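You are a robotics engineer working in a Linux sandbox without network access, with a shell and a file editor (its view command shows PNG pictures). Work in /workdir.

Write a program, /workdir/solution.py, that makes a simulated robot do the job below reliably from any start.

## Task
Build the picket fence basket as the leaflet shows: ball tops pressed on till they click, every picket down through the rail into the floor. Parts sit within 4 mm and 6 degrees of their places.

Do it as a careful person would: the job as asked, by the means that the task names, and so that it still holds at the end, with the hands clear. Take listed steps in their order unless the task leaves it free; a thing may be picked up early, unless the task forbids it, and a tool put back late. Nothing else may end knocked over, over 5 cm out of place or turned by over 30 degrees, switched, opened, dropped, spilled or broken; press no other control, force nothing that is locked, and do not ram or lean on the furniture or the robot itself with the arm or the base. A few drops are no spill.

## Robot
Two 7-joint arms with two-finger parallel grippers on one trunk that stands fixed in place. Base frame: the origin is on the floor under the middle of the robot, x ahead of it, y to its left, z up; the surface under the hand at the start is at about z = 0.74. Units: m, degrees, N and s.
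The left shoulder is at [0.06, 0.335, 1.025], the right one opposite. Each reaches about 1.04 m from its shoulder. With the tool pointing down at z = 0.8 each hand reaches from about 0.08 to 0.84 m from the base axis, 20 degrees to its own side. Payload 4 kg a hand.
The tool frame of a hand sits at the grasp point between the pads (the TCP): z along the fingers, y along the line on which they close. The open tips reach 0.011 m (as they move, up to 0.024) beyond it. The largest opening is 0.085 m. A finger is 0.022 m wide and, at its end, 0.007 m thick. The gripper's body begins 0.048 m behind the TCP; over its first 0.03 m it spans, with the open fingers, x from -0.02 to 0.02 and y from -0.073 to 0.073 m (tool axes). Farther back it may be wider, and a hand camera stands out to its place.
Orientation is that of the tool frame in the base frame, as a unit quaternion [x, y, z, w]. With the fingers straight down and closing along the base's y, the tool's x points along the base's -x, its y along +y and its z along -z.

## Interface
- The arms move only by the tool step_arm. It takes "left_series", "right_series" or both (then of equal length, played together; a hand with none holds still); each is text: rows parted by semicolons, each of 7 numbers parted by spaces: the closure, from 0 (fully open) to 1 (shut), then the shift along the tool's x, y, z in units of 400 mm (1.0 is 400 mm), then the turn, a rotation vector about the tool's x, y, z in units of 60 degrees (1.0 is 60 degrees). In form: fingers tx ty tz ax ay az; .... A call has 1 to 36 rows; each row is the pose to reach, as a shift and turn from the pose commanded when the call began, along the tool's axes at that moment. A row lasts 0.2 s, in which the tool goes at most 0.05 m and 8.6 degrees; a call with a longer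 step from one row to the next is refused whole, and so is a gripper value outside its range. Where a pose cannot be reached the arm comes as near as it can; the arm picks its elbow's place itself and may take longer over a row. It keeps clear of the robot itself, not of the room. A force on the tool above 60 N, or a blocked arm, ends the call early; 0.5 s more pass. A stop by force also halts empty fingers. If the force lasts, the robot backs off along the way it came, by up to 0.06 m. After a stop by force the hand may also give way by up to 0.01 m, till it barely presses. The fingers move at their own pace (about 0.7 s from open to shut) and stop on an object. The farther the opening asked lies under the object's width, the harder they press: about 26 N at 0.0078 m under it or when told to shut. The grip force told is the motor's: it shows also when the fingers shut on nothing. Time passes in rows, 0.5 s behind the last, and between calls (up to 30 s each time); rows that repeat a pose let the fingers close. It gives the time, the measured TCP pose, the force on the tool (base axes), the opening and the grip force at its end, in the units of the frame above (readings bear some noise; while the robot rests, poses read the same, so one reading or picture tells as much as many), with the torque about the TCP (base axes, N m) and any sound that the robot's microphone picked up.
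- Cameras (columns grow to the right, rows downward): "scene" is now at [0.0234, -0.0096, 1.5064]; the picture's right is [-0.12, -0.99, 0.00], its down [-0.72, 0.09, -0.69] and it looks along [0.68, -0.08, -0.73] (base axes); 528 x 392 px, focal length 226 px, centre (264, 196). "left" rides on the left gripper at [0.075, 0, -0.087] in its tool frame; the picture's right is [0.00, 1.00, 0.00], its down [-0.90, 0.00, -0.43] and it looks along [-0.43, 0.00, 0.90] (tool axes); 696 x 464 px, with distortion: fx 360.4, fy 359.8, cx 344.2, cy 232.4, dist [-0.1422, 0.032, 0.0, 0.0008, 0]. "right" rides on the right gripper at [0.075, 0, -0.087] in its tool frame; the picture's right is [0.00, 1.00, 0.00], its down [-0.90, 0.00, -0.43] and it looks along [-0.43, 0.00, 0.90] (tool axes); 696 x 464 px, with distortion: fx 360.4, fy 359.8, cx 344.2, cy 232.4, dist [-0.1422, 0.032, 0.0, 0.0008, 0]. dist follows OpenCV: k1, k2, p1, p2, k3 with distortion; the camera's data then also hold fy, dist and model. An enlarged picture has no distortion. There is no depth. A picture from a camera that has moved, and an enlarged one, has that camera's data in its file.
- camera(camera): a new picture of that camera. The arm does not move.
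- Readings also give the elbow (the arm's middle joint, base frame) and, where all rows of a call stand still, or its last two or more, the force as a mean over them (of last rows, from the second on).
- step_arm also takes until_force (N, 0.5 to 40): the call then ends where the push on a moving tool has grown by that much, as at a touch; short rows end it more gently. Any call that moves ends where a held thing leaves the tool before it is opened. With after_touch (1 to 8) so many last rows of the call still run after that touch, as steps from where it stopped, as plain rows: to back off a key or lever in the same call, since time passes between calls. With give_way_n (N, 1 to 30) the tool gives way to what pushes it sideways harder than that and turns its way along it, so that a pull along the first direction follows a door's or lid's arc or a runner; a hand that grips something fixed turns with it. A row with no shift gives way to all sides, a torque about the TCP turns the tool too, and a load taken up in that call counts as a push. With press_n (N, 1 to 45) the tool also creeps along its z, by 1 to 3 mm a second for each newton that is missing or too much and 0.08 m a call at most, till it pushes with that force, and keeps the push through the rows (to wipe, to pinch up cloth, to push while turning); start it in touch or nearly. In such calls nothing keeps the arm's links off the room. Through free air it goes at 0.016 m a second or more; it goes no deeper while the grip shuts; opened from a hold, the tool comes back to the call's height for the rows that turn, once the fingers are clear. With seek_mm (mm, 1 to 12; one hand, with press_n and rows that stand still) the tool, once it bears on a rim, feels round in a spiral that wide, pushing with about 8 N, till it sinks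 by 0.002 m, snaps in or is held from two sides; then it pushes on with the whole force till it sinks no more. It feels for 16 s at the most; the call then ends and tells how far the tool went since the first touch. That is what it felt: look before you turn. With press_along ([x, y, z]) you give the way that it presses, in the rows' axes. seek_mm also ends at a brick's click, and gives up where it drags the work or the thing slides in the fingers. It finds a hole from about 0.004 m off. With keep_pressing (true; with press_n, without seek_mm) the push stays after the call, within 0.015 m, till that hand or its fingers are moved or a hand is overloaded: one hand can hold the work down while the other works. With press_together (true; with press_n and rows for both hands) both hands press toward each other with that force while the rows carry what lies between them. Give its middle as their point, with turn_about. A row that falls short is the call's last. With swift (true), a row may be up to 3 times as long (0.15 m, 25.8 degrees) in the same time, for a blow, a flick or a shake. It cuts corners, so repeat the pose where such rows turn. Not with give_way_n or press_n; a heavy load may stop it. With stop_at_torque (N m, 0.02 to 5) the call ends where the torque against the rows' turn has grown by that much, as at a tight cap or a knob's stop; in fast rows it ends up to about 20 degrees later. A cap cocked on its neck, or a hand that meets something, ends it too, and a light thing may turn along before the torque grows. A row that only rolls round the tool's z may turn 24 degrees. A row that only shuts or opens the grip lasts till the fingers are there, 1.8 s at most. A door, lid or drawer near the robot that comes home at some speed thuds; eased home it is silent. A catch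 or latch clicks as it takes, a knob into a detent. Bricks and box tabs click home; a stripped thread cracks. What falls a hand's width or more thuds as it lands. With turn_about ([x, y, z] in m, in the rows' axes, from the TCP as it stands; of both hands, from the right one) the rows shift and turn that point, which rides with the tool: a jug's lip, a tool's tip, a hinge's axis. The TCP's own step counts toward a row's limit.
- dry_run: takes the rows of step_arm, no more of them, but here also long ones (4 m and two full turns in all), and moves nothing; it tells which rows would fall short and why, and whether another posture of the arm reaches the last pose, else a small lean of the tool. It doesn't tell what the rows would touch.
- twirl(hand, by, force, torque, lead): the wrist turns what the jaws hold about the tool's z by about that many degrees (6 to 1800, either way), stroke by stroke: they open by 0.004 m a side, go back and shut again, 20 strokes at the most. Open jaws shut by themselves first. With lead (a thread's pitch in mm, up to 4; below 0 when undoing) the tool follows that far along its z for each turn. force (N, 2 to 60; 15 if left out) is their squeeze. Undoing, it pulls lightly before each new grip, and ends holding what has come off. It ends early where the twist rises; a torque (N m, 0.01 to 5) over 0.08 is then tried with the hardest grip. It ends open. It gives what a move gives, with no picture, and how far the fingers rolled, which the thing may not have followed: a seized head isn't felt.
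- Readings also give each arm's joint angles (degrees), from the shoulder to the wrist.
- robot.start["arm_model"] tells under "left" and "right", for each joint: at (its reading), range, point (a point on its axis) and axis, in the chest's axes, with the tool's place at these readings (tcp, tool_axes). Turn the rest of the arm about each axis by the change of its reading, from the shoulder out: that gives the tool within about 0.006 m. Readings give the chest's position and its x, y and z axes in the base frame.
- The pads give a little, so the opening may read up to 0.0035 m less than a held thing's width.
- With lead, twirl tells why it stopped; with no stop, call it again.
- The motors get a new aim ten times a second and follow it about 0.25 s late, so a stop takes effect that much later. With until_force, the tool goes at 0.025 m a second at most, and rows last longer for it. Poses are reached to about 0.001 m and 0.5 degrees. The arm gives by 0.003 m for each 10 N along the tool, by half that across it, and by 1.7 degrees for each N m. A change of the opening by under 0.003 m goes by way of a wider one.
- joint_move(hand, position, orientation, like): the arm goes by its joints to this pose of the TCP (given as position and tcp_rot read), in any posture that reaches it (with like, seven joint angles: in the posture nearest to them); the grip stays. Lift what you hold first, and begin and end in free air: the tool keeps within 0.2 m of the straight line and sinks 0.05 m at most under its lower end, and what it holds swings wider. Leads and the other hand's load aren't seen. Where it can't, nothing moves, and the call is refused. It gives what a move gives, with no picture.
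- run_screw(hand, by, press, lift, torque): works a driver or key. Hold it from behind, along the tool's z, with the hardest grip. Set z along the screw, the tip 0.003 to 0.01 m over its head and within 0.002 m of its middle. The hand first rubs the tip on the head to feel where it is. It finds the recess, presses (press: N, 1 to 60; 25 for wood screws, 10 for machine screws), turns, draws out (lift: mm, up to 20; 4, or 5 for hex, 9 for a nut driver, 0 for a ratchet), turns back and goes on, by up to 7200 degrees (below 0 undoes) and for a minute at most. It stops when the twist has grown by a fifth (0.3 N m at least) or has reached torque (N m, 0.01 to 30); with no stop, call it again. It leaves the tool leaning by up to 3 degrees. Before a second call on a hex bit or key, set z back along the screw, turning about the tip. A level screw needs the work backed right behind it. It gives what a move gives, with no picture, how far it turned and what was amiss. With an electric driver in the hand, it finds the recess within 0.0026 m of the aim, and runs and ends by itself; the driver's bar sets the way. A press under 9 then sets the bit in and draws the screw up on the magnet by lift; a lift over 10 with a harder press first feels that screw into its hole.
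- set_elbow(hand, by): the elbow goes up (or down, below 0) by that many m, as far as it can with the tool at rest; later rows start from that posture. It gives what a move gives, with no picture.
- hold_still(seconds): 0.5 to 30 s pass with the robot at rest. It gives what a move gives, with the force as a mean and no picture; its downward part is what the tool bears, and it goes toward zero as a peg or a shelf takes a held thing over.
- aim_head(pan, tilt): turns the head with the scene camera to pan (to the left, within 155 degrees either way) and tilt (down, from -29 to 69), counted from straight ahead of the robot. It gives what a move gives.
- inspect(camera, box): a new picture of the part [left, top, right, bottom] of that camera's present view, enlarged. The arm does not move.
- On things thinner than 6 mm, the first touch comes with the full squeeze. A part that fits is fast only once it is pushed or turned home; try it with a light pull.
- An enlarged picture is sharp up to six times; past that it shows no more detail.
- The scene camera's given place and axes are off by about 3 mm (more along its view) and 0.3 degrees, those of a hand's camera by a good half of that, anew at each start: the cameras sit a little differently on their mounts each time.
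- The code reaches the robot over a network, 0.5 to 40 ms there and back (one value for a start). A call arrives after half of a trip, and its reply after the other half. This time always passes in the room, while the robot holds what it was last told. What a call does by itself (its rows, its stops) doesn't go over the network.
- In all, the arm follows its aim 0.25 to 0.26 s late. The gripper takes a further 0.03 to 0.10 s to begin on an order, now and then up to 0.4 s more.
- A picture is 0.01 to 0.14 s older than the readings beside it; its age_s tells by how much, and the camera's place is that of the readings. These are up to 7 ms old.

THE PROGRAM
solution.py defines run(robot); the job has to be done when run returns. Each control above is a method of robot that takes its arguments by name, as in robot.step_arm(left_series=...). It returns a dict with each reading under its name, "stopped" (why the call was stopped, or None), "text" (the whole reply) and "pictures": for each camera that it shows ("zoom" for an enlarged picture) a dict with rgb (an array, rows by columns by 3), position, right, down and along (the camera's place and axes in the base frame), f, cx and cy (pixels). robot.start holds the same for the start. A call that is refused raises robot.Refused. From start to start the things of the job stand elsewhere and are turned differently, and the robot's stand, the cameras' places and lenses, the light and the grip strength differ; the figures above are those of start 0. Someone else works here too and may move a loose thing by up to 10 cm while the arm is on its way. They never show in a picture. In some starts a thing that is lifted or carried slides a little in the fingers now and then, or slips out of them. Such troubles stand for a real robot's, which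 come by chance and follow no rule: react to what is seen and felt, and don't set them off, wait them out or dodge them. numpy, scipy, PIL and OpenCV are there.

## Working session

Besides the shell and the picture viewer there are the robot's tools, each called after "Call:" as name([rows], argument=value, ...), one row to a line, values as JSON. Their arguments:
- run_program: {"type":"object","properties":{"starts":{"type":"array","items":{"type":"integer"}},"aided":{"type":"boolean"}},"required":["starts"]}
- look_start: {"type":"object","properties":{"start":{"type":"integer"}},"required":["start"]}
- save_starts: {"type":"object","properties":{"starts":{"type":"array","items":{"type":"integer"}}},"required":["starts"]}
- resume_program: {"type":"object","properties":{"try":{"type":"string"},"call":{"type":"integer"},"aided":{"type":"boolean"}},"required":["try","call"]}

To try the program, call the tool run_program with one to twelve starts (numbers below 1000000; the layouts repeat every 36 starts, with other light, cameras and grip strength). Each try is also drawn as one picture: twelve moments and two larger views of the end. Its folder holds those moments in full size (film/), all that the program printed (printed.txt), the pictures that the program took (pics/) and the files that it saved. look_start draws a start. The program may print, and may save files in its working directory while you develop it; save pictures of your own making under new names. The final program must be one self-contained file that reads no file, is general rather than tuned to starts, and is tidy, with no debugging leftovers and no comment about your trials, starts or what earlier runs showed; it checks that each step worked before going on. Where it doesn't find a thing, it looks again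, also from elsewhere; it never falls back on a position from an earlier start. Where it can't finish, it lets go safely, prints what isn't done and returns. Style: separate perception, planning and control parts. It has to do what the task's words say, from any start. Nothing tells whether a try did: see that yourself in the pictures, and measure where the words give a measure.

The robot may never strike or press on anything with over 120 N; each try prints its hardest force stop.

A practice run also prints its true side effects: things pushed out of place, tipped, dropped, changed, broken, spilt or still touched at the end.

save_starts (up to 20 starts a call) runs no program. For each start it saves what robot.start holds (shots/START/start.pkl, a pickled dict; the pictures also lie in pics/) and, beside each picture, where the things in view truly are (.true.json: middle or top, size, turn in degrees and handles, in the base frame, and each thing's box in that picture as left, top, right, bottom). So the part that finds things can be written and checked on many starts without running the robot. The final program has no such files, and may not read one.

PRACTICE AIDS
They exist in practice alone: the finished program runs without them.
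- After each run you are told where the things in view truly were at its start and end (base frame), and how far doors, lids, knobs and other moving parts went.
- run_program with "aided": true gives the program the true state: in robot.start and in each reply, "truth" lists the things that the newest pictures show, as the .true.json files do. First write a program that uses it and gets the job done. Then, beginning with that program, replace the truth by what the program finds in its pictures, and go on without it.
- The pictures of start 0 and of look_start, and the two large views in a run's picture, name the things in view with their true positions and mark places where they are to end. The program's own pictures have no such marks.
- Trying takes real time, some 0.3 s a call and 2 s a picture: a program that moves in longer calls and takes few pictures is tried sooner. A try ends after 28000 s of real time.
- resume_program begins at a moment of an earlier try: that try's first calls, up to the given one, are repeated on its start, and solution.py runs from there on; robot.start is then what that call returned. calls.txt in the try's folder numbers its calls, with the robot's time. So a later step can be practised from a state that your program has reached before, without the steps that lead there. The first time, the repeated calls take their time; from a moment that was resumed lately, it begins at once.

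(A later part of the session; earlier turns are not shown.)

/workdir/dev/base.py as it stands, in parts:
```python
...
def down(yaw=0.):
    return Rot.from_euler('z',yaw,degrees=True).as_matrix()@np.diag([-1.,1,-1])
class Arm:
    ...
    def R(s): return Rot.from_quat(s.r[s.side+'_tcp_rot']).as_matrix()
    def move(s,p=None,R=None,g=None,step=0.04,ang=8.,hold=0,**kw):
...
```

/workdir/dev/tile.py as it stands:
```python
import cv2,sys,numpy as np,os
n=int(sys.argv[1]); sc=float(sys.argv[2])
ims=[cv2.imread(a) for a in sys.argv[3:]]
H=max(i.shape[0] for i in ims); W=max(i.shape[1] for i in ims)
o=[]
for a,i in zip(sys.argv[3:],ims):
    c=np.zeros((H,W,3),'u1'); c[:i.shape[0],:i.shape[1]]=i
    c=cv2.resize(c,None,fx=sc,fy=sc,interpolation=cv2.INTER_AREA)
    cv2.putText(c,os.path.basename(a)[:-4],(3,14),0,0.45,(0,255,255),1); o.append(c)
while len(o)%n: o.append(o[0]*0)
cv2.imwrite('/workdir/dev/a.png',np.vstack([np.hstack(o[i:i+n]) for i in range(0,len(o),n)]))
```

View /workdir/dev/a.png

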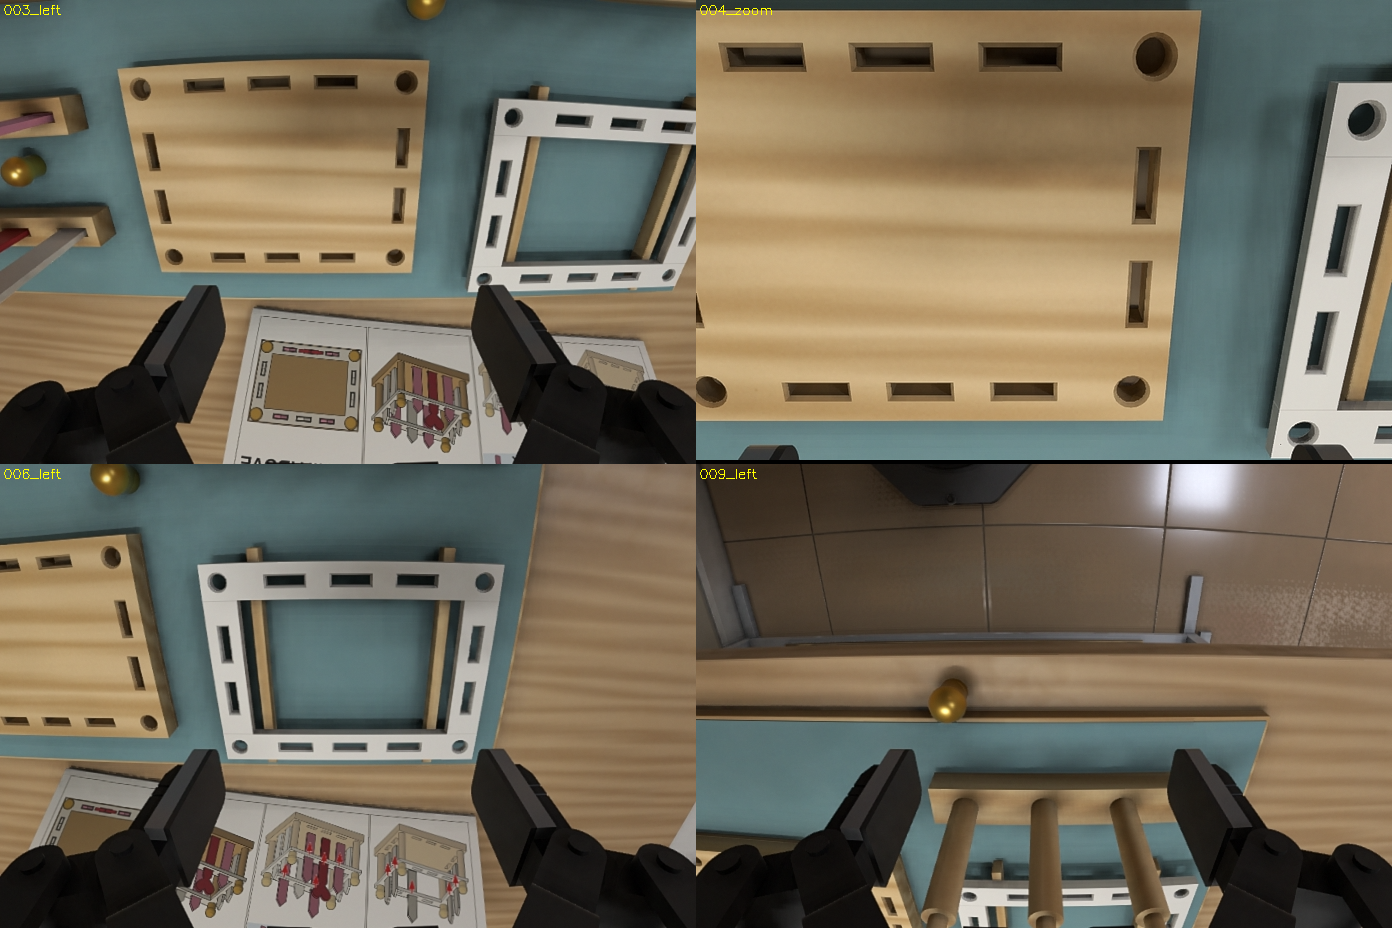

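```bash
cd /workdir; cat >> dev/base.py <<'E'
def project(pic,P):
    d=np.asarray(P,float)-pic['position']; z=d@pic['along']; x=d@pic['right']/z; y=d@pic['down']/z
    if 'dist' in pic:
        k1,k2,p1,p2,k3=pic['dist']; r2=x*x+y*y; k=1+k1*r2+k2*r2*r2+k3*r2**3
        x,y=x*k+2*p1*x*y+p2*(r2+2*x*x),y*k+p1*(r2+2*y*y)+2*p2*x*y
    return np.stack([pic['cx']+pic['f']*x,pic['cy']+pic.get('fy',pic['f'])*y],-1)
def zoom(robot,cam,pic,P,size):
    u,v=project(pic,P); h=pic['f']*size/2/((np.asarray(P)-pic['position'])@pic['along']); H,W=pic['rgb'].shape[:2]; w=h*W/H
    box=[int(max(0,u-w)),int(max(0,v-h)),int(min(W,u+w)),int(min(H,v+h))]
    return robot.inspect(camera=cam,box=box)['pictures']['zoom']
def snap(robot,cam): return robot.camera(camera=cam)['pictures'][cam]
def lean(yaw,pitch,roll=0): return down(yaw)@Rot.from_euler('YX',[pitch,roll],degrees=True).as_matrix()
_log=open('log.txt','w')
import builtins
def print(*a): builtins.print(*a,file=_log,flush=True)
E
cat dev/base.py - > solution.py <<'E'
def run(robot):
    L=Arm(robot,'left'); R=Arm(robot,'right')
    # floor views
    for p,y in (([0.58,0,0.93],0),([0.61,-0.03,0.93],90),([0.64,0,0.93],180)):
        L.move(p,down(y),hold=2); pic=snap(robot,'left')
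    zoom(robot,'left',pic,[0.672,0.065,0.772],0.06)
    L.move([0.65,0.23,0.93],down(180),hold=2); pic=snap(robot,'left')
    zoom(robot,'left',pic,[0.682,0.295,0.772],0.06)
    # right gripper seen from the left camera
    L.move([0.45,0.25,1.1],down(90))
    L.move([0.45,0.15,1.1],lean(90,75),hold=2)
    L.move([0.45,0.15,1.1],lean(90,90),hold=2)
    for y,g in((0,0),(-90,0),(-90,.55),(-90,1),(0,1)):
        R.move([0.45,-0.2,1.1],down(y),g=g,hold=4); pic=snap(robot,'left'); print(pic['position'],pic['along'])
        zoom(robot,'left',pic,[0.45,-0.2,1.17],0.24)
E
```

```text
(no output)
```

Call:
run_program(starts=[0], aided=true)

```text
start 0: the program ran to its end; ended at 32 s after 28 calls; force stops 0; side effects: none; picture: runs/005_start0/film.png
truly, at the start (base frame, m): fence rail middle [0.62, 0.23, 0.77], turned -90.0 degrees; fence post middle [0.46, 0.311, 0.813], turned -90.0 degrees; fence post middle [0.46, 0.257, 0.813], turned -90.0 degrees; fence post middle [0.46, 0.203, 0.813], turned -90.0 degrees; fence post middle [0.46, 0.149, 0.813], turned -90.0 degrees; fence picket middle [0.552, -0.245, 0.822], turned -90.0 degrees; heart picket middle [0.641, -0.245, 0.836], turned -90.0 degrees; fence picket middle [0.462, -0.19, 0.822], turned -90.0 degrees; fence picket middle [0.552, -0.19, 0.822], turned -90.0 degrees; fence picket middle [0.642, -0.19, 0.822], turned -90.0 degrees; fence picket middle [0.642, -0.355, 0.822], turned -90.0 degrees; fence picket middle [0.462, -0.3, 0.822], turned -90.0 degrees; fence picket middle [0.552, -0.3, 0.822], turned -90.0 degrees; fence picket middle [0.642, -0.3, 0.822], turned -90.0 degrees; fence picket middle [0.462, -0.245, 0.822], turned -90.0 degrees; ball top middle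 [0.59, -0.226, 0.767], turned 97.0 degrees
truly, at the end (base frame, m): fence rail middle [0.62, 0.23, 0.77], turned -90.0 degrees; fence post middle [0.46, 0.311, 0.813], turned -90.0 degrees; fence post middle [0.46, 0.257, 0.813], turned -90.0 degrees; fence post middle [0.46, 0.203, 0.813], turned -90.0 degrees; fence post middle [0.46, 0.149, 0.813], turned -90.0 degrees; fence picket middle [0.552, -0.245, 0.822], turned -90.0 degrees; heart picket middle [0.641, -0.245, 0.836], turned -90.0 degrees; fence picket middle [0.462, -0.19, 0.822], turned -90.0 degrees; fence picket middle [0.552, -0.19, 0.822], turned -90.0 degrees; fence picket middle [0.642, -0.19, 0.822], turned -90.0 degrees; fence picket middle [0.642, -0.355, 0.822], turned -90.0 degrees; fence picket middle [0.462, -0.3, 0.822], turned -90.0 degrees; fence picket middle [0.552, -0.3, 0.822], turned -90.0 degrees; fence picket middle [0.642, -0.3, 0.822], turned -90.0 degrees; fence picket middle [0.462, -0.245, 0.822], turned -90.0 degrees; ball top middle [0.59, -0.226, 0.767], turned 97.0 degrees
```

```bash
cd /workdir; d=$(ls -d runs/*|tail -1); ls $d $d/pics/*.png; cut -c1-260 $d/log.txt; python3 dev/tile.py 3 0.75 $d/pics/*zoom.png $d/pics/0[1-9]*left.png
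```

```text
runs/005_start0/pics/000_left.png
runs/005_start0/pics/000_right.png
runs/005_start0/pics/000_scene.png
runs/005_start0/pics/002_left.png
runs/005_start0/pics/005_left.png
runs/005_start0/pics/007_left.png
runs/005_start0/pics/008_zoom.png
runs/005_start0/pics/011_left.png
runs/005_start0/pics/012_zoom.png
runs/005_start0/pics/018_left.png
runs/005_start0/pics/019_zoom.png
runs/005_start0/pics/022_left.png
runs/005_start0/pics/023_zoom.png
runs/005_start0/pics/025_left.png
runs/005_start0/pics/026_zoom.png
runs/005_start0/pics/028_left.png
runs/005_start0/pics/029_zoom.png
runs/005_start0/pics/032_left.png
runs/005_start0/pics/033_zoom.png

runs/005_start0:
calls.txt
film
film.png
log.txt
pics
printed.txt
solution.py
left 1.4s t 2.4 p [0.5784, 0.0004, 0.9295] err [-1.6  0.4 -0.5] [0.   0.   0.11] F [0.9, 0.4, 0.3] T [-0.02, 0.0, -0.01] w 0.0852 0.1 [22.2, 49.6, -25.0, 55.4, 19.2, 78.5, 137.0] None []
left 1.8s t 5.7 p [0.6111, -0.0309, 0.9307] err [ 1.1 -0.9  0.7] [0.   0.16 0.08] F [-0.8, -0.4, -0.3] T [0.01, -0.01, 0.01] w 0.0852 0.1 [31.0, 55.6, -6.9, 38.9, 5.5, 85.9, 54.6] None []
left 2.0s t 9.1 p [0.641, 0.0011, 0.9293] err [ 1.   1.1 -0.7] [-0.   -0.11 -0.11] F [-0.5, 0.8, -0.3] T [0.01, -0.04, -0.02] w 0.0852 0.0 [31.7, 56.9, 8.1, 36.0, -6.7, 87.3, -26.9] None []
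left 1.3s t 11.3 p [0.6476, 0.2281, 0.9311] err [-2.4 -1.9  1.1] [-0.   -0.23 -0.11] F [1.0, 0.4, -0.8] T [-0.04, -0.01, 0.01] w 0.0852 0.1 [13.9, 44.1, 9.0, 62.0, -6.5, 74.2, -5.6] None []
left 2.0s t 14.3 p [0.4507, 0.2513, 1.1003] err [0.7 1.3 0.3] [ 0.16  0.16 -0.16] F [-0.4, 0.0, -0.6] T [-0.02, 0.0, -0.03] w 0.0852 0.1 [2.4, 12.4, -11.5, 82.7, 2.6, 85.4, 76.2] None []
left 2.8s t 17.3 p [0.4527, 0.1493, 1.0987] err [ 2.7 -0.7 -1.3] [-0.23 -0.09  0.28] F [-0.1, -0.6, 0.3] T [-0.03, 0.02, 0.01] w 0.0852 0.0 [-27.0, 27.5, -13.8, 108.4, -64.9, 85.2, 135.3] None []
left 1.7s t 18.6 p [0.4501, 0.1503, 1.1013] err [0.1 0.3 1.3] [ 0.23  0.11 -0.11] F [-0.1, 0.4, 0.1] T [0.0, 0.02, -0.02] w 0.0852 0.1 [-30.2, 36.8, -16.7, 111.9, -70.4, 90.7, 146.1] None []
right 1.5s t 20.6 p [0.449, -0.2011, 1.0993] err [-1.  -1.1 -0.7] [0. 0. 0.] F [-0.4, -0.1, 0.4] T [-0.01, -0.01, 0.02] w 0.0851 0.1 [-27.3, 30.0, -77.2, 79.9, 29.2, 92.4, 133.4] None []
[0.4508 0.2363 1.1763] [-0.0033 -0.9002 -0.4353]
right 2.6s t 24.4 p [0.451, -0.1989, 1.101] err [1.  1.1 1. ] [ 0.  0. -0.] F [0.1, -0.3, 0.3] T [0.02, -0.02, -0.01] w 0.0851 0.0 [-16.7, 20.2, -51.3, 79.5, 15.6, 87.7, 56.5] None []
[0.4508 0.2362 1.1763] [-0.0034 -0.9002 -0.4353]
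right 1.1s t 26.0 p [0.4499, -0.1999, 1.0999] err [-0.1  0.1 -0.1] [ 0.  0. -0.] F [0.3, 0.1, -0.3] T [-0.02, -0.01, 0.02] w 0.0378 0.0 [-17.0, 20.0, -51.3, 79.9, 15.5, 87.4, 56.7] None []
[0.4508 0.2362 1.1763] [-0.0034 -0.9002 -0.4353]
right 1.6s t 28.0 p [0.4499, -0.1999, 1.0999] err [-0.1  0.1 -0.1] [ 0.  0. -0.] F [-0.3, 1.0, 1.4] T [0.0, 0.01, 0.01] w 0.0 20.0 [-17.0, 20.0, -51.3, 79.9, 15.5, 87.4, 56.7] None []
[0.4508 0.2362 1.1763] [-0.0034 -0.9002 -0.4353]
right 3.5s t 31.8 p [0.4497, -0.2002, 1.1005] err [-0.3 -0.2  0.5] [ 0.34 -0.11 -0.23] F [-0.5, -0.3, -0.2] T [0.02, -0.01, -0.01] w 0.0 20.0 [-27.3, 29.9, -77.1, 79.7, 29.0, 92.3, 133.4] None []
[0.4508 0.2362 1.1763] [-0.0034 -0.9002 -0.4353]
```

View /workdir/dev/a.png

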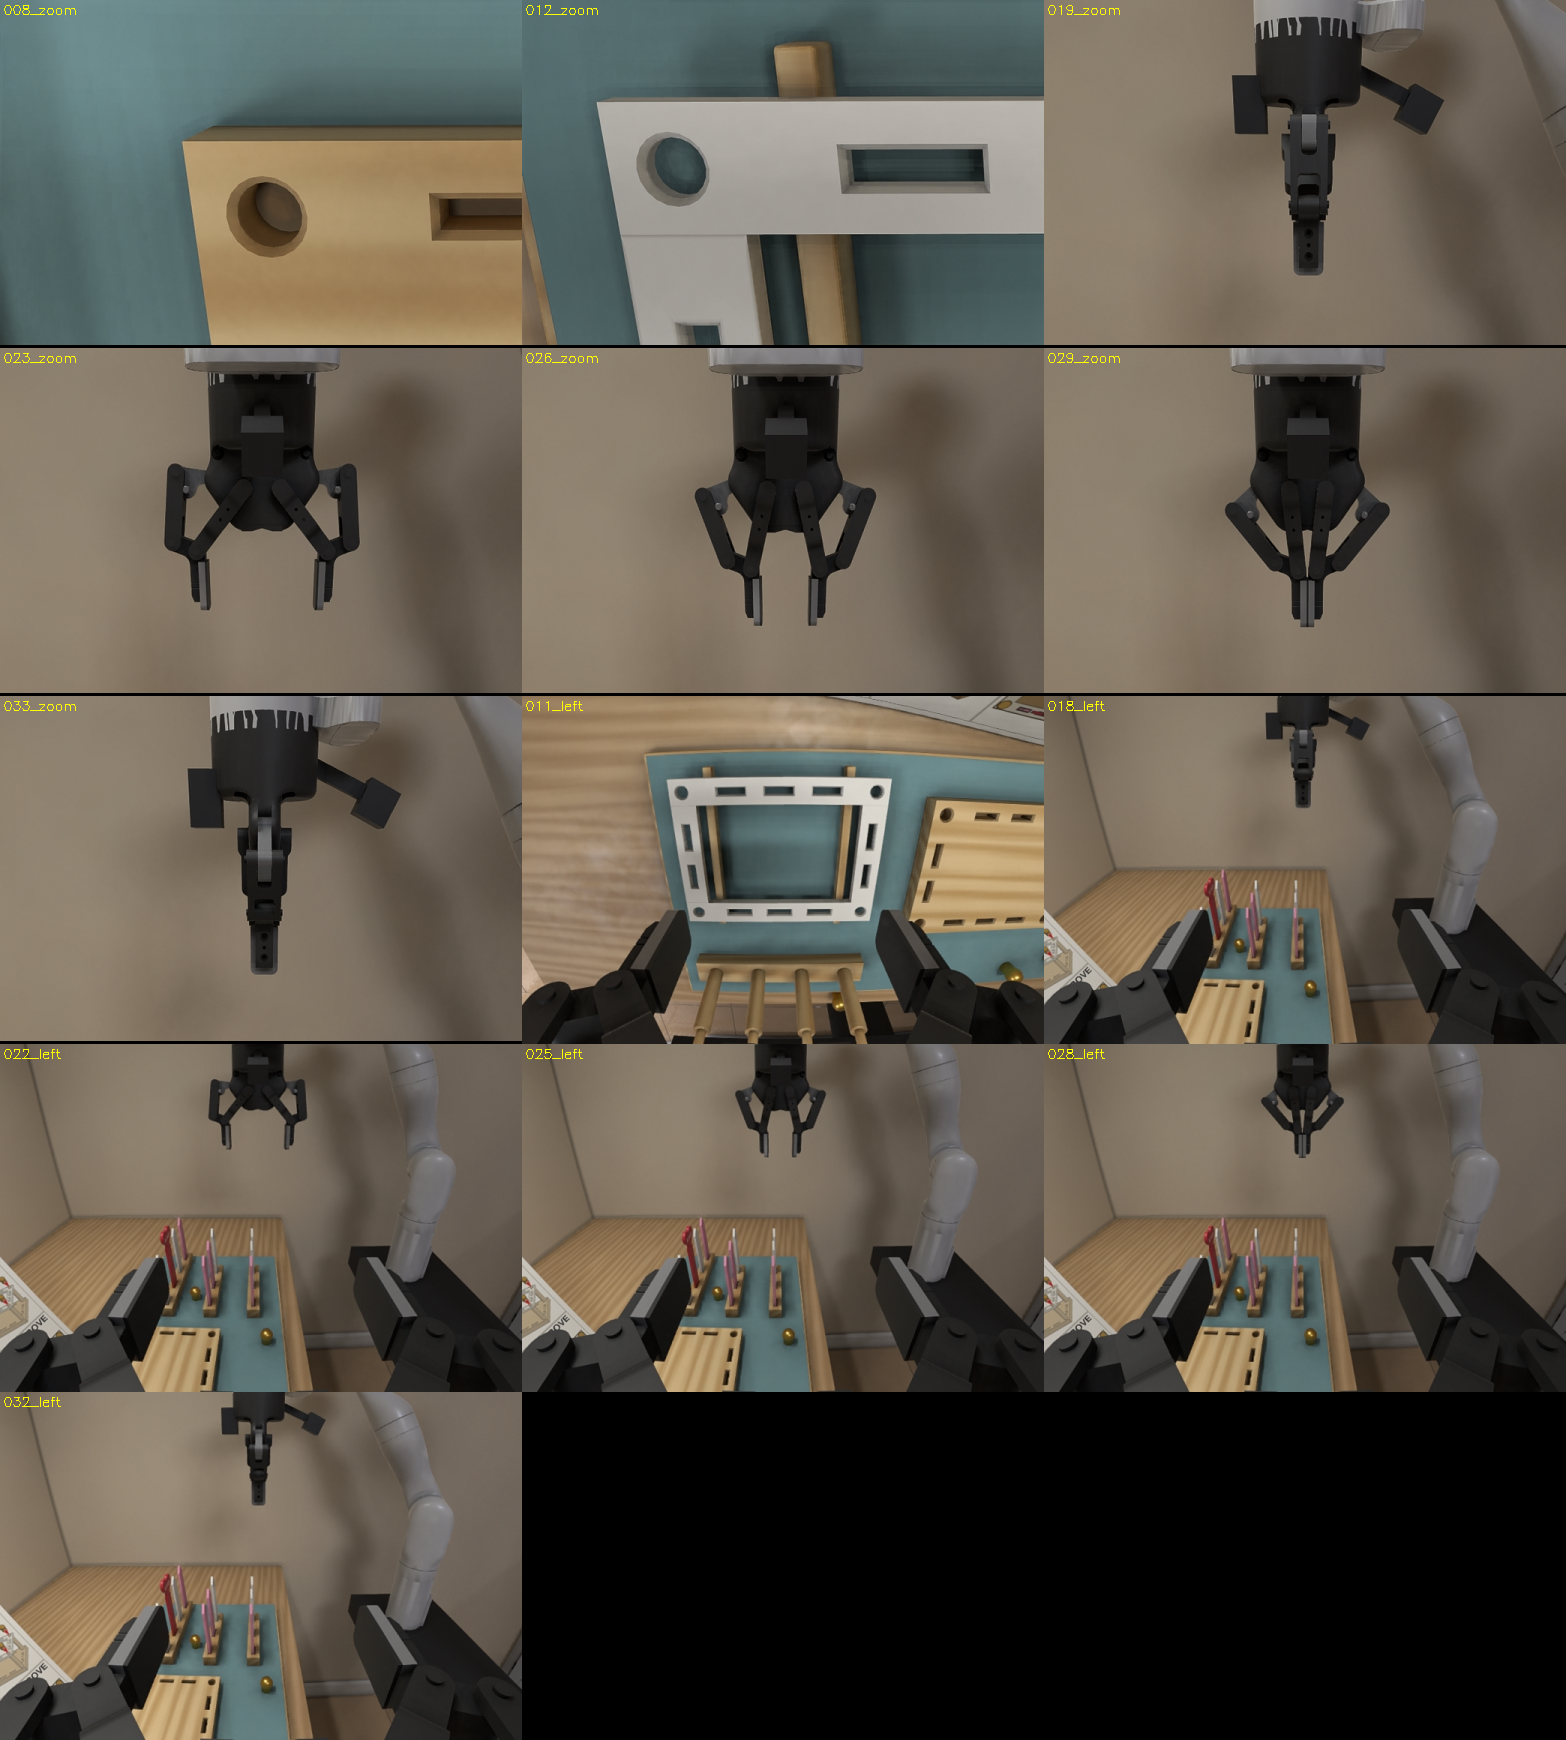

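```bash
cd /workdir; cat > dev/u.py <<'E'
import json,cv2,numpy as np
def load(f):
    p=json.load(open(f[:-4]+'.json'))
    for k in ('position','right','down','along','dist'):
        if k in p: p[k]=np.array(p[k],float)
    p['rgb']=cv2.imread(f)[:,:,::-1].copy(); return p
def project(pic,P):
    d=np.asarray(P,float)-pic['position']; z=d@pic['along']; x=d@pic['right']/z; y=d@pic['down']/z
    if 'dist' in pic:
        k1,k2,p1,p2,k3=pic['dist']; r2=x*x+y*y; k=1+k1*r2+k2*r2*r2+k3*r2**3
        x,y=x*k+2*p1*x*y+p2*(r2+2*x*x),y*k+p1*(r2+2*y*y)+2*p2*x*y
    return np.stack([pic['cx']+pic['f']*x,pic['cy']+pic.get('fy',pic['f'])*y],-1)
def ortho(pic,o,a,b,ra,rb,res,grid=10,gain=1):
    A=np.arange(ra[0],ra[1],res);B=np.arange(rb[0],rb[1],res)
    P=np.array(o)+(A[None,:,None]*np.array(a)+B[:,None,None]*np.array(b))/1000
    uv=project(pic,P).astype('f4')-0.5
    im=cv2.remap(pic['rgb'][:,:,::-1].copy(),uv[...,0],uv[...,1],cv2.INTER_CUBIC)
    im=np.clip(im*float(gain),0,255).astype('u1')
    ov=im.copy()
    for g in range(int(np.ceil(ra[0]/grid))*grid,int(ra[1]),grid):
        x=int(round((g-ra[0])/res)); cv2.line(ov,(x,0),(x,9999),(0,255,0),1)
    for g in range(int(np.ceil(rb[0]/grid))*grid,int(rb[1]),grid):
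        x=int(round((g-rb[0])/res)); cv2.line(ov,(0,x),(9999,x),(0,255,0),1)
    im=cv2.addWeighted(im,.75,ov,.25,0)
    for g in range(int(np.ceil(ra[0]/grid/2))*grid*2,int(ra[1]),grid*2): cv2.putText(im,str(g),(int((g-ra[0])/res),10),0,.35,(0,255,255))
    for g in range(int(np.ceil(rb[0]/grid))*grid,int(rb[1]),grid): cv2.putText(im,str(g),(0,int((g-rb[0])/res)),0,.35,(0,255,255))
    return im
E
python3 - <<'E'
import sys; sys.path.insert(0,'dev')
from u import *
d='runs/005_start0/pics/'
ims=[ortho(load(d+f'{n}_zoom.png'),o,[-1,0,0],[0,0,-1],(-80,100),(-170,30),0.45,gain=1.6) for n,o in (('023',[.451,-.1989,1.101]),('026',[.45,-.2,1.1]),('029',[.45,-.2,1.1]),('033',[.4497,-.2,1.1005]))]
a=np.hstack(ims)
b=np.hstack([ortho(load(d+'007_left.png'),[.61,0,.774],[0,-1,0],[-1,0,0],(-108,108),(-85,85),0.27),ortho(load(d+'011_left.png'),[.62,.23,.774],[0,-1,0],[-1,0,0],(-108,108),(-85,85),0.27)])
print(a.shape,b.shape)
cv2.imwrite('dev/a.png',np.vstack([a[:,:1600],b[:,:1600]]))
E
```

```text
(445, 1600, 3) (630, 1600, 3)
```

View /workdir/dev/a.png

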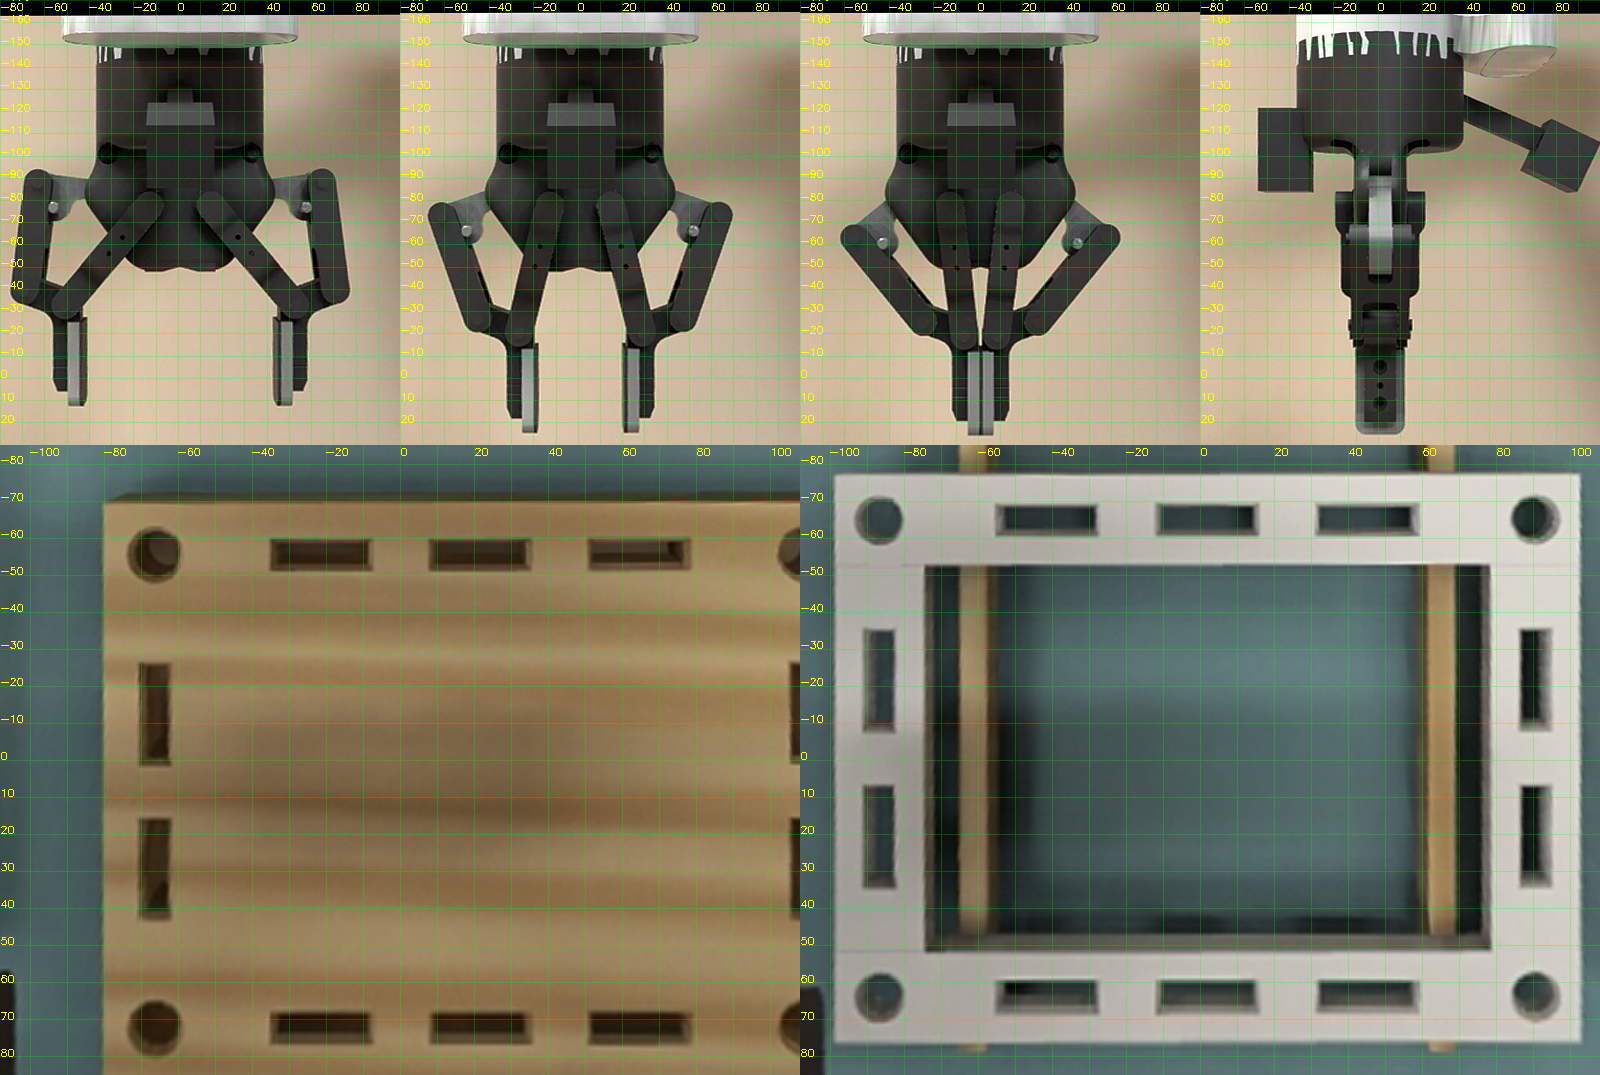

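```bash
cd /workdir; cat >> dev/base.py <<'E'
STD=('time_s','left_','right_','chest','head','left joints','right joints')
def extra(r): print('   >>',[l for l in r['text'].split('\n') if not l.startswith(STD)])
def goto(A,p,R,g=None):
    A.move(p,R,g=g); A.move(p,R)
def truth(r,name): return [t for t in r['truth'] if t['name']==name]
def tp(r,name): print('   T',[(t['centre'],t['yaw'],t['tilt'],t['foot_top_z']) for t in truth(r,name)])
E
cat dev/base.py - > solution.py <<'E'
def run(robot):
    L=Arm(robot,'left'); R=Arm(robot,'right')
    sc=robot.start['pictures']['scene']
    rail=np.array(truth(robot.start,'fence rail')[0]['centre']); F=rail[:2]+[-.02,-.25]
    posts=[t['centre'] for t in truth(robot.start,'fence post')]
    R.move([0.4,-0.35,1.06],down(-90))
    D=down(90)
    for i,(p,h) in enumerate(zip(posts,[(64,-88),(-64,-88),(64,88),(-64,88)])):
        h=F+np.array(h)/1000
        goto(L,[p[0],p[1],0.92],D,g=.5); goto(L,[p[0],p[1],0.85],D)
        extra(L.move(g=1,hold=2))
        extra(L.move([p[0],p[1],0.99],D))
        L.move([h[0],h[1],0.99],D)
        goto(L,[h[0],h[1],0.877],D); tp(L.r,'fence post')
        if i==0:
            zoom(robot,'scene',sc,[*h,0.82],0.14); pic=snap(robot,'left'); zoom(robot,'left',pic,[*h,0.8],0.07)
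        extra(L.move([h[0],h[1],0.84],D,step=0.002,until_force=8)); tp(L.r,'fence post')
        extra(L.move(hold=6,press_n=20)); tp(L.r,'fence post')
        extra(L.move(g=.5,hold=2))
        extra(L.move([h[0],h[1],0.93],D)); tp(L.r,'fence post')
    zoom(robot,'scene',sc,[*F,0.82],0.24)
E
```

```text
(no output)
```

Call:
run_program(starts=[0], aided=true)

```text
start 0: the program crashed; ended at 22 s after 14 calls; force stops 0; side effects: pf post is still touched; picture: runs/006_start0/film.png
truly, at the start (base frame, m): fence rail middle [0.62, 0.23, 0.77], turned -90.0 degrees; fence post middle [0.46, 0.311, 0.813], turned -90.0 degrees; fence post middle [0.46, 0.257, 0.813], turned -90.0 degrees; fence post middle [0.46, 0.203, 0.813], turned -90.0 degrees; fence post middle [0.46, 0.149, 0.813], turned -90.0 degrees; fence picket middle [0.552, -0.245, 0.822], turned -90.0 degrees; heart picket middle [0.641, -0.245, 0.836], turned -90.0 degrees; fence picket middle [0.462, -0.19, 0.822], turned -90.0 degrees; fence picket middle [0.552, -0.19, 0.822], turned -90.0 degrees; fence picket middle [0.642, -0.19, 0.822], turned -90.0 degrees; fence picket middle [0.642, -0.355, 0.822], turned -90.0 degrees; fence picket middle [0.462, -0.3, 0.822], turned -90.0 degrees; fence picket middle [0.552, -0.3, 0.822], turned -90.0 degrees; fence picket middle [0.642, -0.3, 0.822], turned -90.0 degrees; fence picket middle [0.462, -0.245, 0.822], turned -90.0 degrees; ball top middle [0.59, -0.226, 0.767], turned 97.0 degrees
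truly, at the end (base frame, m): fence rail middle [0.62, 0.23, 0.77], turned -90.0 degrees; fence post middle [0.639, -0.064, 0.914], turned -104.0 degrees; fence post middle [0.46, 0.257, 0.813], turned -90.0 degrees; fence post middle [0.46, 0.203, 0.813], turned -90.0 degrees; fence post middle [0.46, 0.149, 0.813], turned -90.0 degrees; fence picket middle [0.552, -0.245, 0.822], turned -90.0 degrees; heart picket middle [0.64, -0.245, 0.836], turned -90.0 degrees; fence picket middle [0.462, -0.19, 0.822], turned -90.0 degrees; fence picket middle [0.552, -0.19, 0.822], turned -90.0 degrees; fence picket middle [0.642, -0.19, 0.822], turned -90.0 degrees; fence picket middle [0.642, -0.355, 0.822], turned -90.0 degrees; fence picket middle [0.462, -0.3, 0.822], turned -90.0 degrees; fence picket middle [0.552, -0.3, 0.822], turned -90.0 degrees; fence picket middle [0.642, -0.3, 0.822], turned -90.0 degrees; fence picket middle [0.462, -0.245, 0.822], turned -90.0 degrees; ball top middle [0.59, -0.226, 0.767], turned 97.0 degrees
Traceback (most recent call last):
  File "solution.py", line 63, in run
    extra(L.move([h[0],h[1],0.84],D,step=0.002,until_force=8)); tp(L.r,'fence post')
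          ~~~~~~^^^^^^^^^^^^^^^^^^^^^^^^^^^^^^^^^^^^^^^^^^^^^
  File "solution.py", line 20, in move
    s.r=s.robot.step_arm(**{s.side+'_series':';'.join(' '.join('%.6f'%v for v in r) for r in rows)},**kw)
        ~~~~~~~~~~~~~~~~^^^^^^^^^^^^^^^^^^^^^^^^^^^^^^^^^^^^^^^^^^^^^^^^^^^^^^^^^^^^^^^^^^^^^^^^^^^^^^^^^
Refused: series must be text of numbers, spaces and semicolons
```

```bash
cd /workdir; d=$(ls -d runs/*|tail -1); sed -E 's/ \[[-0-9., ]{35,}\]//' $d/log.txt | cut -c1-330 | head -50; tail -1 $d/log.txt; python3 dev/tile.py 2 1 $d/pics/*zoom.png $d/pics/0[1-9]*left.png
```

```text
right 2.4s t 3.0 p [0.4, -0.3504, 1.0608] err [ 0.  -0.4  0.8] [ 0.24  0.08 -0.4 ] F [0.0, 0.1, 0.6] T [0.03, 0.03, 0.04] w 0.0851 0.1 None []
left 2.4s t 5.9 p [0.4583, 0.3109, 0.9204] err [-1.7 -0.1  0.4] [-0.24 -0.08  0.16] F [0.5, -0.1, 0.0] T [0.02, -0.02, -0.03] w 0.0426 0.2 None []
left 1.2s t 6.6 p [0.4605, 0.3102, 0.9197] err [ 0.5 -0.8 -0.3] [0.4  0.24 0.08] F [0.7, 0.4, 1.0] T [-0.01, 0.01, 0.0] w 0.0426 0.1 None []
left 0.9s t 7.6 p [0.4601, 0.3115, 0.849] err [ 0.1  0.5 -1. ] [ 0.08  0.08 -0.32] F [-0.2, -0.2, -0.2] T [0.01, 0.02, 0.0] w 0.0426 0.0 None []
left 0.6s t 8.3 p [0.4613, 0.3113, 0.8506] err [1.3 0.3 0.6] [-0.41 -0.08  0.16] F [1.0, 0.3, -0.8] T [0.03, -0.04, 0.01] w 0.0426 0.1 None []
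left 3.0s t 9.9 p [0.461, 0.3115, 0.8505] err [-0.3  0.2 -0.1] [0. 0. 0.] F [-0.9, -0.6, 0.1] T [-0.01, -0.02, 0.0] w 0.0179 26.2 None []
   >> []
left 2.4s t 11.3 p [0.4597, 0.311, 0.9902] err [-0.3  0.   0.2] [ 0.08 -0.08  0.  ] F [0.1, -1.3, -0.3] T [0.02, -0.03, 0.0] w 0.0179 25.9 None []
   >> []
left 5.7s t 14.9 p [0.6313, -0.0448, 0.9896] err [-32.7  63.2  -0.4] [-0.16 -0.32  0.  ] F [-0.2, 0.0, -0.1] T [0.02, 0.0, 0.0] w 0.0176 25.4 None []
left 7.1s t 20.3 p [0.6373, -0.0592, 0.9615] err [-26.7  48.8  84.5] [-0.08 -0.73  0.  ] F [0.6, 0.7, -0.2] T [0.02, -0.02, 0.03] w 0.0176 25.6 None []
left 2.4s t 21.4 p [0.6387, -0.0639, 0.9517] err [-25.3  44.1  74.7] [-0.41 -0.73 -0.16] F [0.2, 0.7, -0.2] T [0.01, -0.02, -0.01] w 0.0176 25.5 None []
   T [([0.639, -0.064, 0.914], -104.0, 1, [0.856, 0.972]), ([0.46, 0.257, 0.813], -90.0, 0, [0.755, 0.871]), ([0.46, 0.203, 0.813], -90.0, 0, [0.755, 0.871]), ([0.46, 0.149, 0.813], -90.0, 0, [0.755, 0.871])]
   T [([0.639, -0.064, 0.914], -104.0, 1, [0.856, 0.972]), ([0.46, 0.257, 0.813], -90.0, 0, [0.755, 0.871]), ([0.46, 0.203, 0.813], -90.0, 0, [0.755, 0.871]), ([0.46, 0.149, 0.813], -90.0, 0, [0.755, 0.871])]
```

View /workdir/dev/a.png

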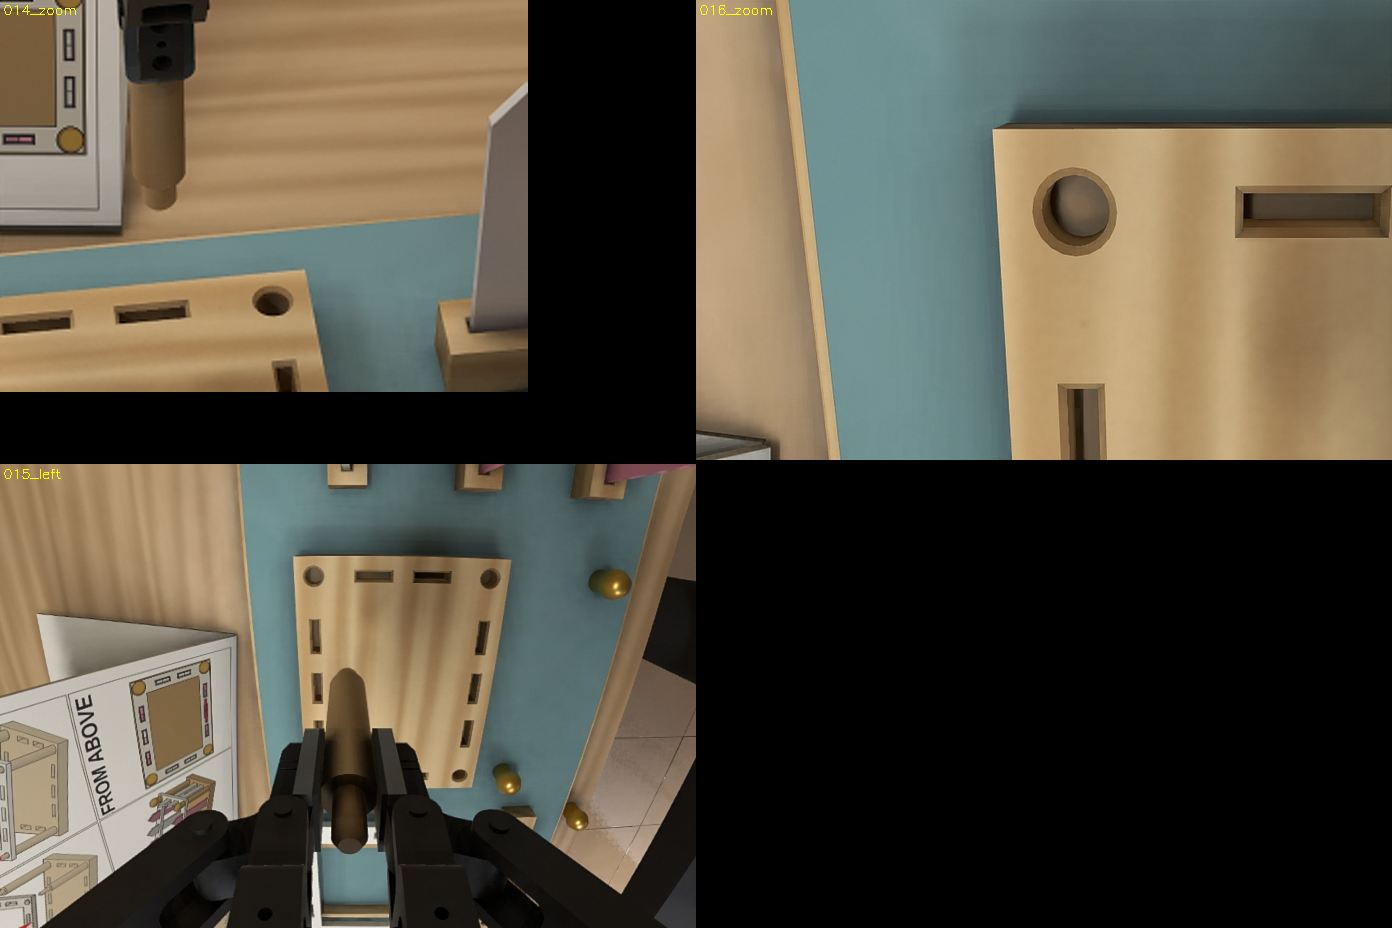

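```bash
cd /workdir; cat >> dev/base.py <<'E'
class Arm2(Arm):
    def __init__(s,robot,side):
        Arm.__init__(s,robot,side); s.cp=s.p; s.cR=s.R
    def move(s,p=None,R=None,g=None,step=0.04,ang=8.,hold=0,**kw):
        p=s.cp if p is None else np.array(p); R=s.cR if R is None else R
        if g is not None: s.g=g
        d=s.cR.T@(p-s.cp); w=Rot.from_matrix(s.cR.T@R).as_rotvec(degrees=True)
        n=min(36-hold,max(1,int(np.ceil(max(np.linalg.norm(d)/step,np.linalg.norm(w)/ang)))))
        rows=[[s.g,*(d*i/n/0.4),*(w*i/n/60)] for i in range(1,n+1)]
        rows+=[rows[-1]]*hold
        t=time.time()
        s.r=s.robot.step_arm(**{s.side+'_series':';'.join(' '.join('%.5f'%v for v in r) for r in rows)},**kw)
        s.show('%.1fs'%(time.time()-t),p,R)
        s.cp,s.cR=p,R
        if s.r['stopped'] or 'press_n' in kw: s.cp=s.p
        ex=[l for l in s.r['text'].split('\n') if not l.startswith(STD)]
        if ex: print('   >>',ex)
        return s.r
    def show(s,tag,p=None,R=None):
        r=s.r;k=s.side
        print(k[0],tag,r['time_s'],r[k+'_position'],'e',np.round((s.p-p)*1000,1),np.round(Rot.from_matrix(s.R@R.T).as_rotvec(degrees=True),1),'F',r[k+'_ft_force'],'w',r[k+'_grip_width'],r[k+'_gripper_force'],np.round(r[k+'_joint angles']).astype(int))
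E
cat dev/base.py - > solution.py <<'E'
def run(robot):
    L=Arm2(robot,'left')
    for k,(p,R) in enumerate((([.46,.31,.92],down(90)),([.6,0,.9],lean(30,15)),([.35,.1,.95],lean(120,-15)),([.55,.2,.95],lean(180,0)))):
        L.move(p,R)
        if k%2:
            L.r=robot.hold_still(seconds=1.5); L.show('hs',L.cp,L.cR)
        L.move();L.move();L.move(hold=8)
        L.move(L.cp-[0,0,.01]);L.move()
        L.move(L.cp-[0,0,.01],step=.002);
        L.move(L.cp+[.0005,0,0]);L.move(L.cp+[0,.0005,0])
        print()
E
```

```text
(no output)
```

Call:
run_program(starts=[0], aided=true)

```text
start 0: the program ran to its end; ended at 49 s after 38 calls; force stops 0; side effects: none; picture: runs/007_start0/film.png
truly, at the start (base frame, m): fence rail middle [0.62, 0.23, 0.77], turned -90.0 degrees; fence post middle [0.46, 0.311, 0.813], turned -90.0 degrees; fence post middle [0.46, 0.257, 0.813], turned -90.0 degrees; fence post middle [0.46, 0.203, 0.813], turned -90.0 degrees; fence post middle [0.46, 0.149, 0.813], turned -90.0 degrees; fence picket middle [0.552, -0.245, 0.822], turned -90.0 degrees; heart picket middle [0.641, -0.245, 0.836], turned -90.0 degrees; fence picket middle [0.462, -0.19, 0.822], turned -90.0 degrees; fence picket middle [0.552, -0.19, 0.822], turned -90.0 degrees; fence picket middle [0.642, -0.19, 0.822], turned -90.0 degrees; fence picket middle [0.642, -0.355, 0.822], turned -90.0 degrees; fence picket middle [0.462, -0.3, 0.822], turned -90.0 degrees; fence picket middle [0.552, -0.3, 0.822], turned -90.0 degrees; fence picket middle [0.642, -0.3, 0.822], turned -90.0 degrees; fence picket middle [0.462, -0.245, 0.822], turned -90.0 degrees; ball top middle [0.59, -0.226, 0.767], turned 97.0 degrees
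truly, at the end (base frame, m): fence rail middle [0.62, 0.23, 0.77], turned -90.0 degrees; fence post middle [0.46, 0.311, 0.813], turned -90.0 degrees; fence post middle [0.46, 0.257, 0.813], turned -90.0 degrees; fence post middle [0.46, 0.203, 0.813], turned -90.0 degrees; fence post middle [0.46, 0.149, 0.813], turned -90.0 degrees; fence picket middle [0.552, -0.245, 0.822], turned -90.0 degrees; heart picket middle [0.641, -0.245, 0.836], turned -90.0 degrees; fence picket middle [0.462, -0.19, 0.822], turned -90.0 degrees; fence picket middle [0.552, -0.19, 0.822], turned -90.0 degrees; fence picket middle [0.642, -0.19, 0.822], turned -90.0 degrees; fence picket middle [0.642, -0.355, 0.822], turned -90.0 degrees; fence picket middle [0.462, -0.3, 0.822], turned -90.0 degrees; fence picket middle [0.552, -0.3, 0.822], turned -90.0 degrees; fence picket middle [0.642, -0.3, 0.822], turned -90.0 degrees; fence picket middle [0.462, -0.245, 0.822], turned -90.0 degrees; ball top middle [0.59, -0.226, 0.767], turned 97.0 degrees
```

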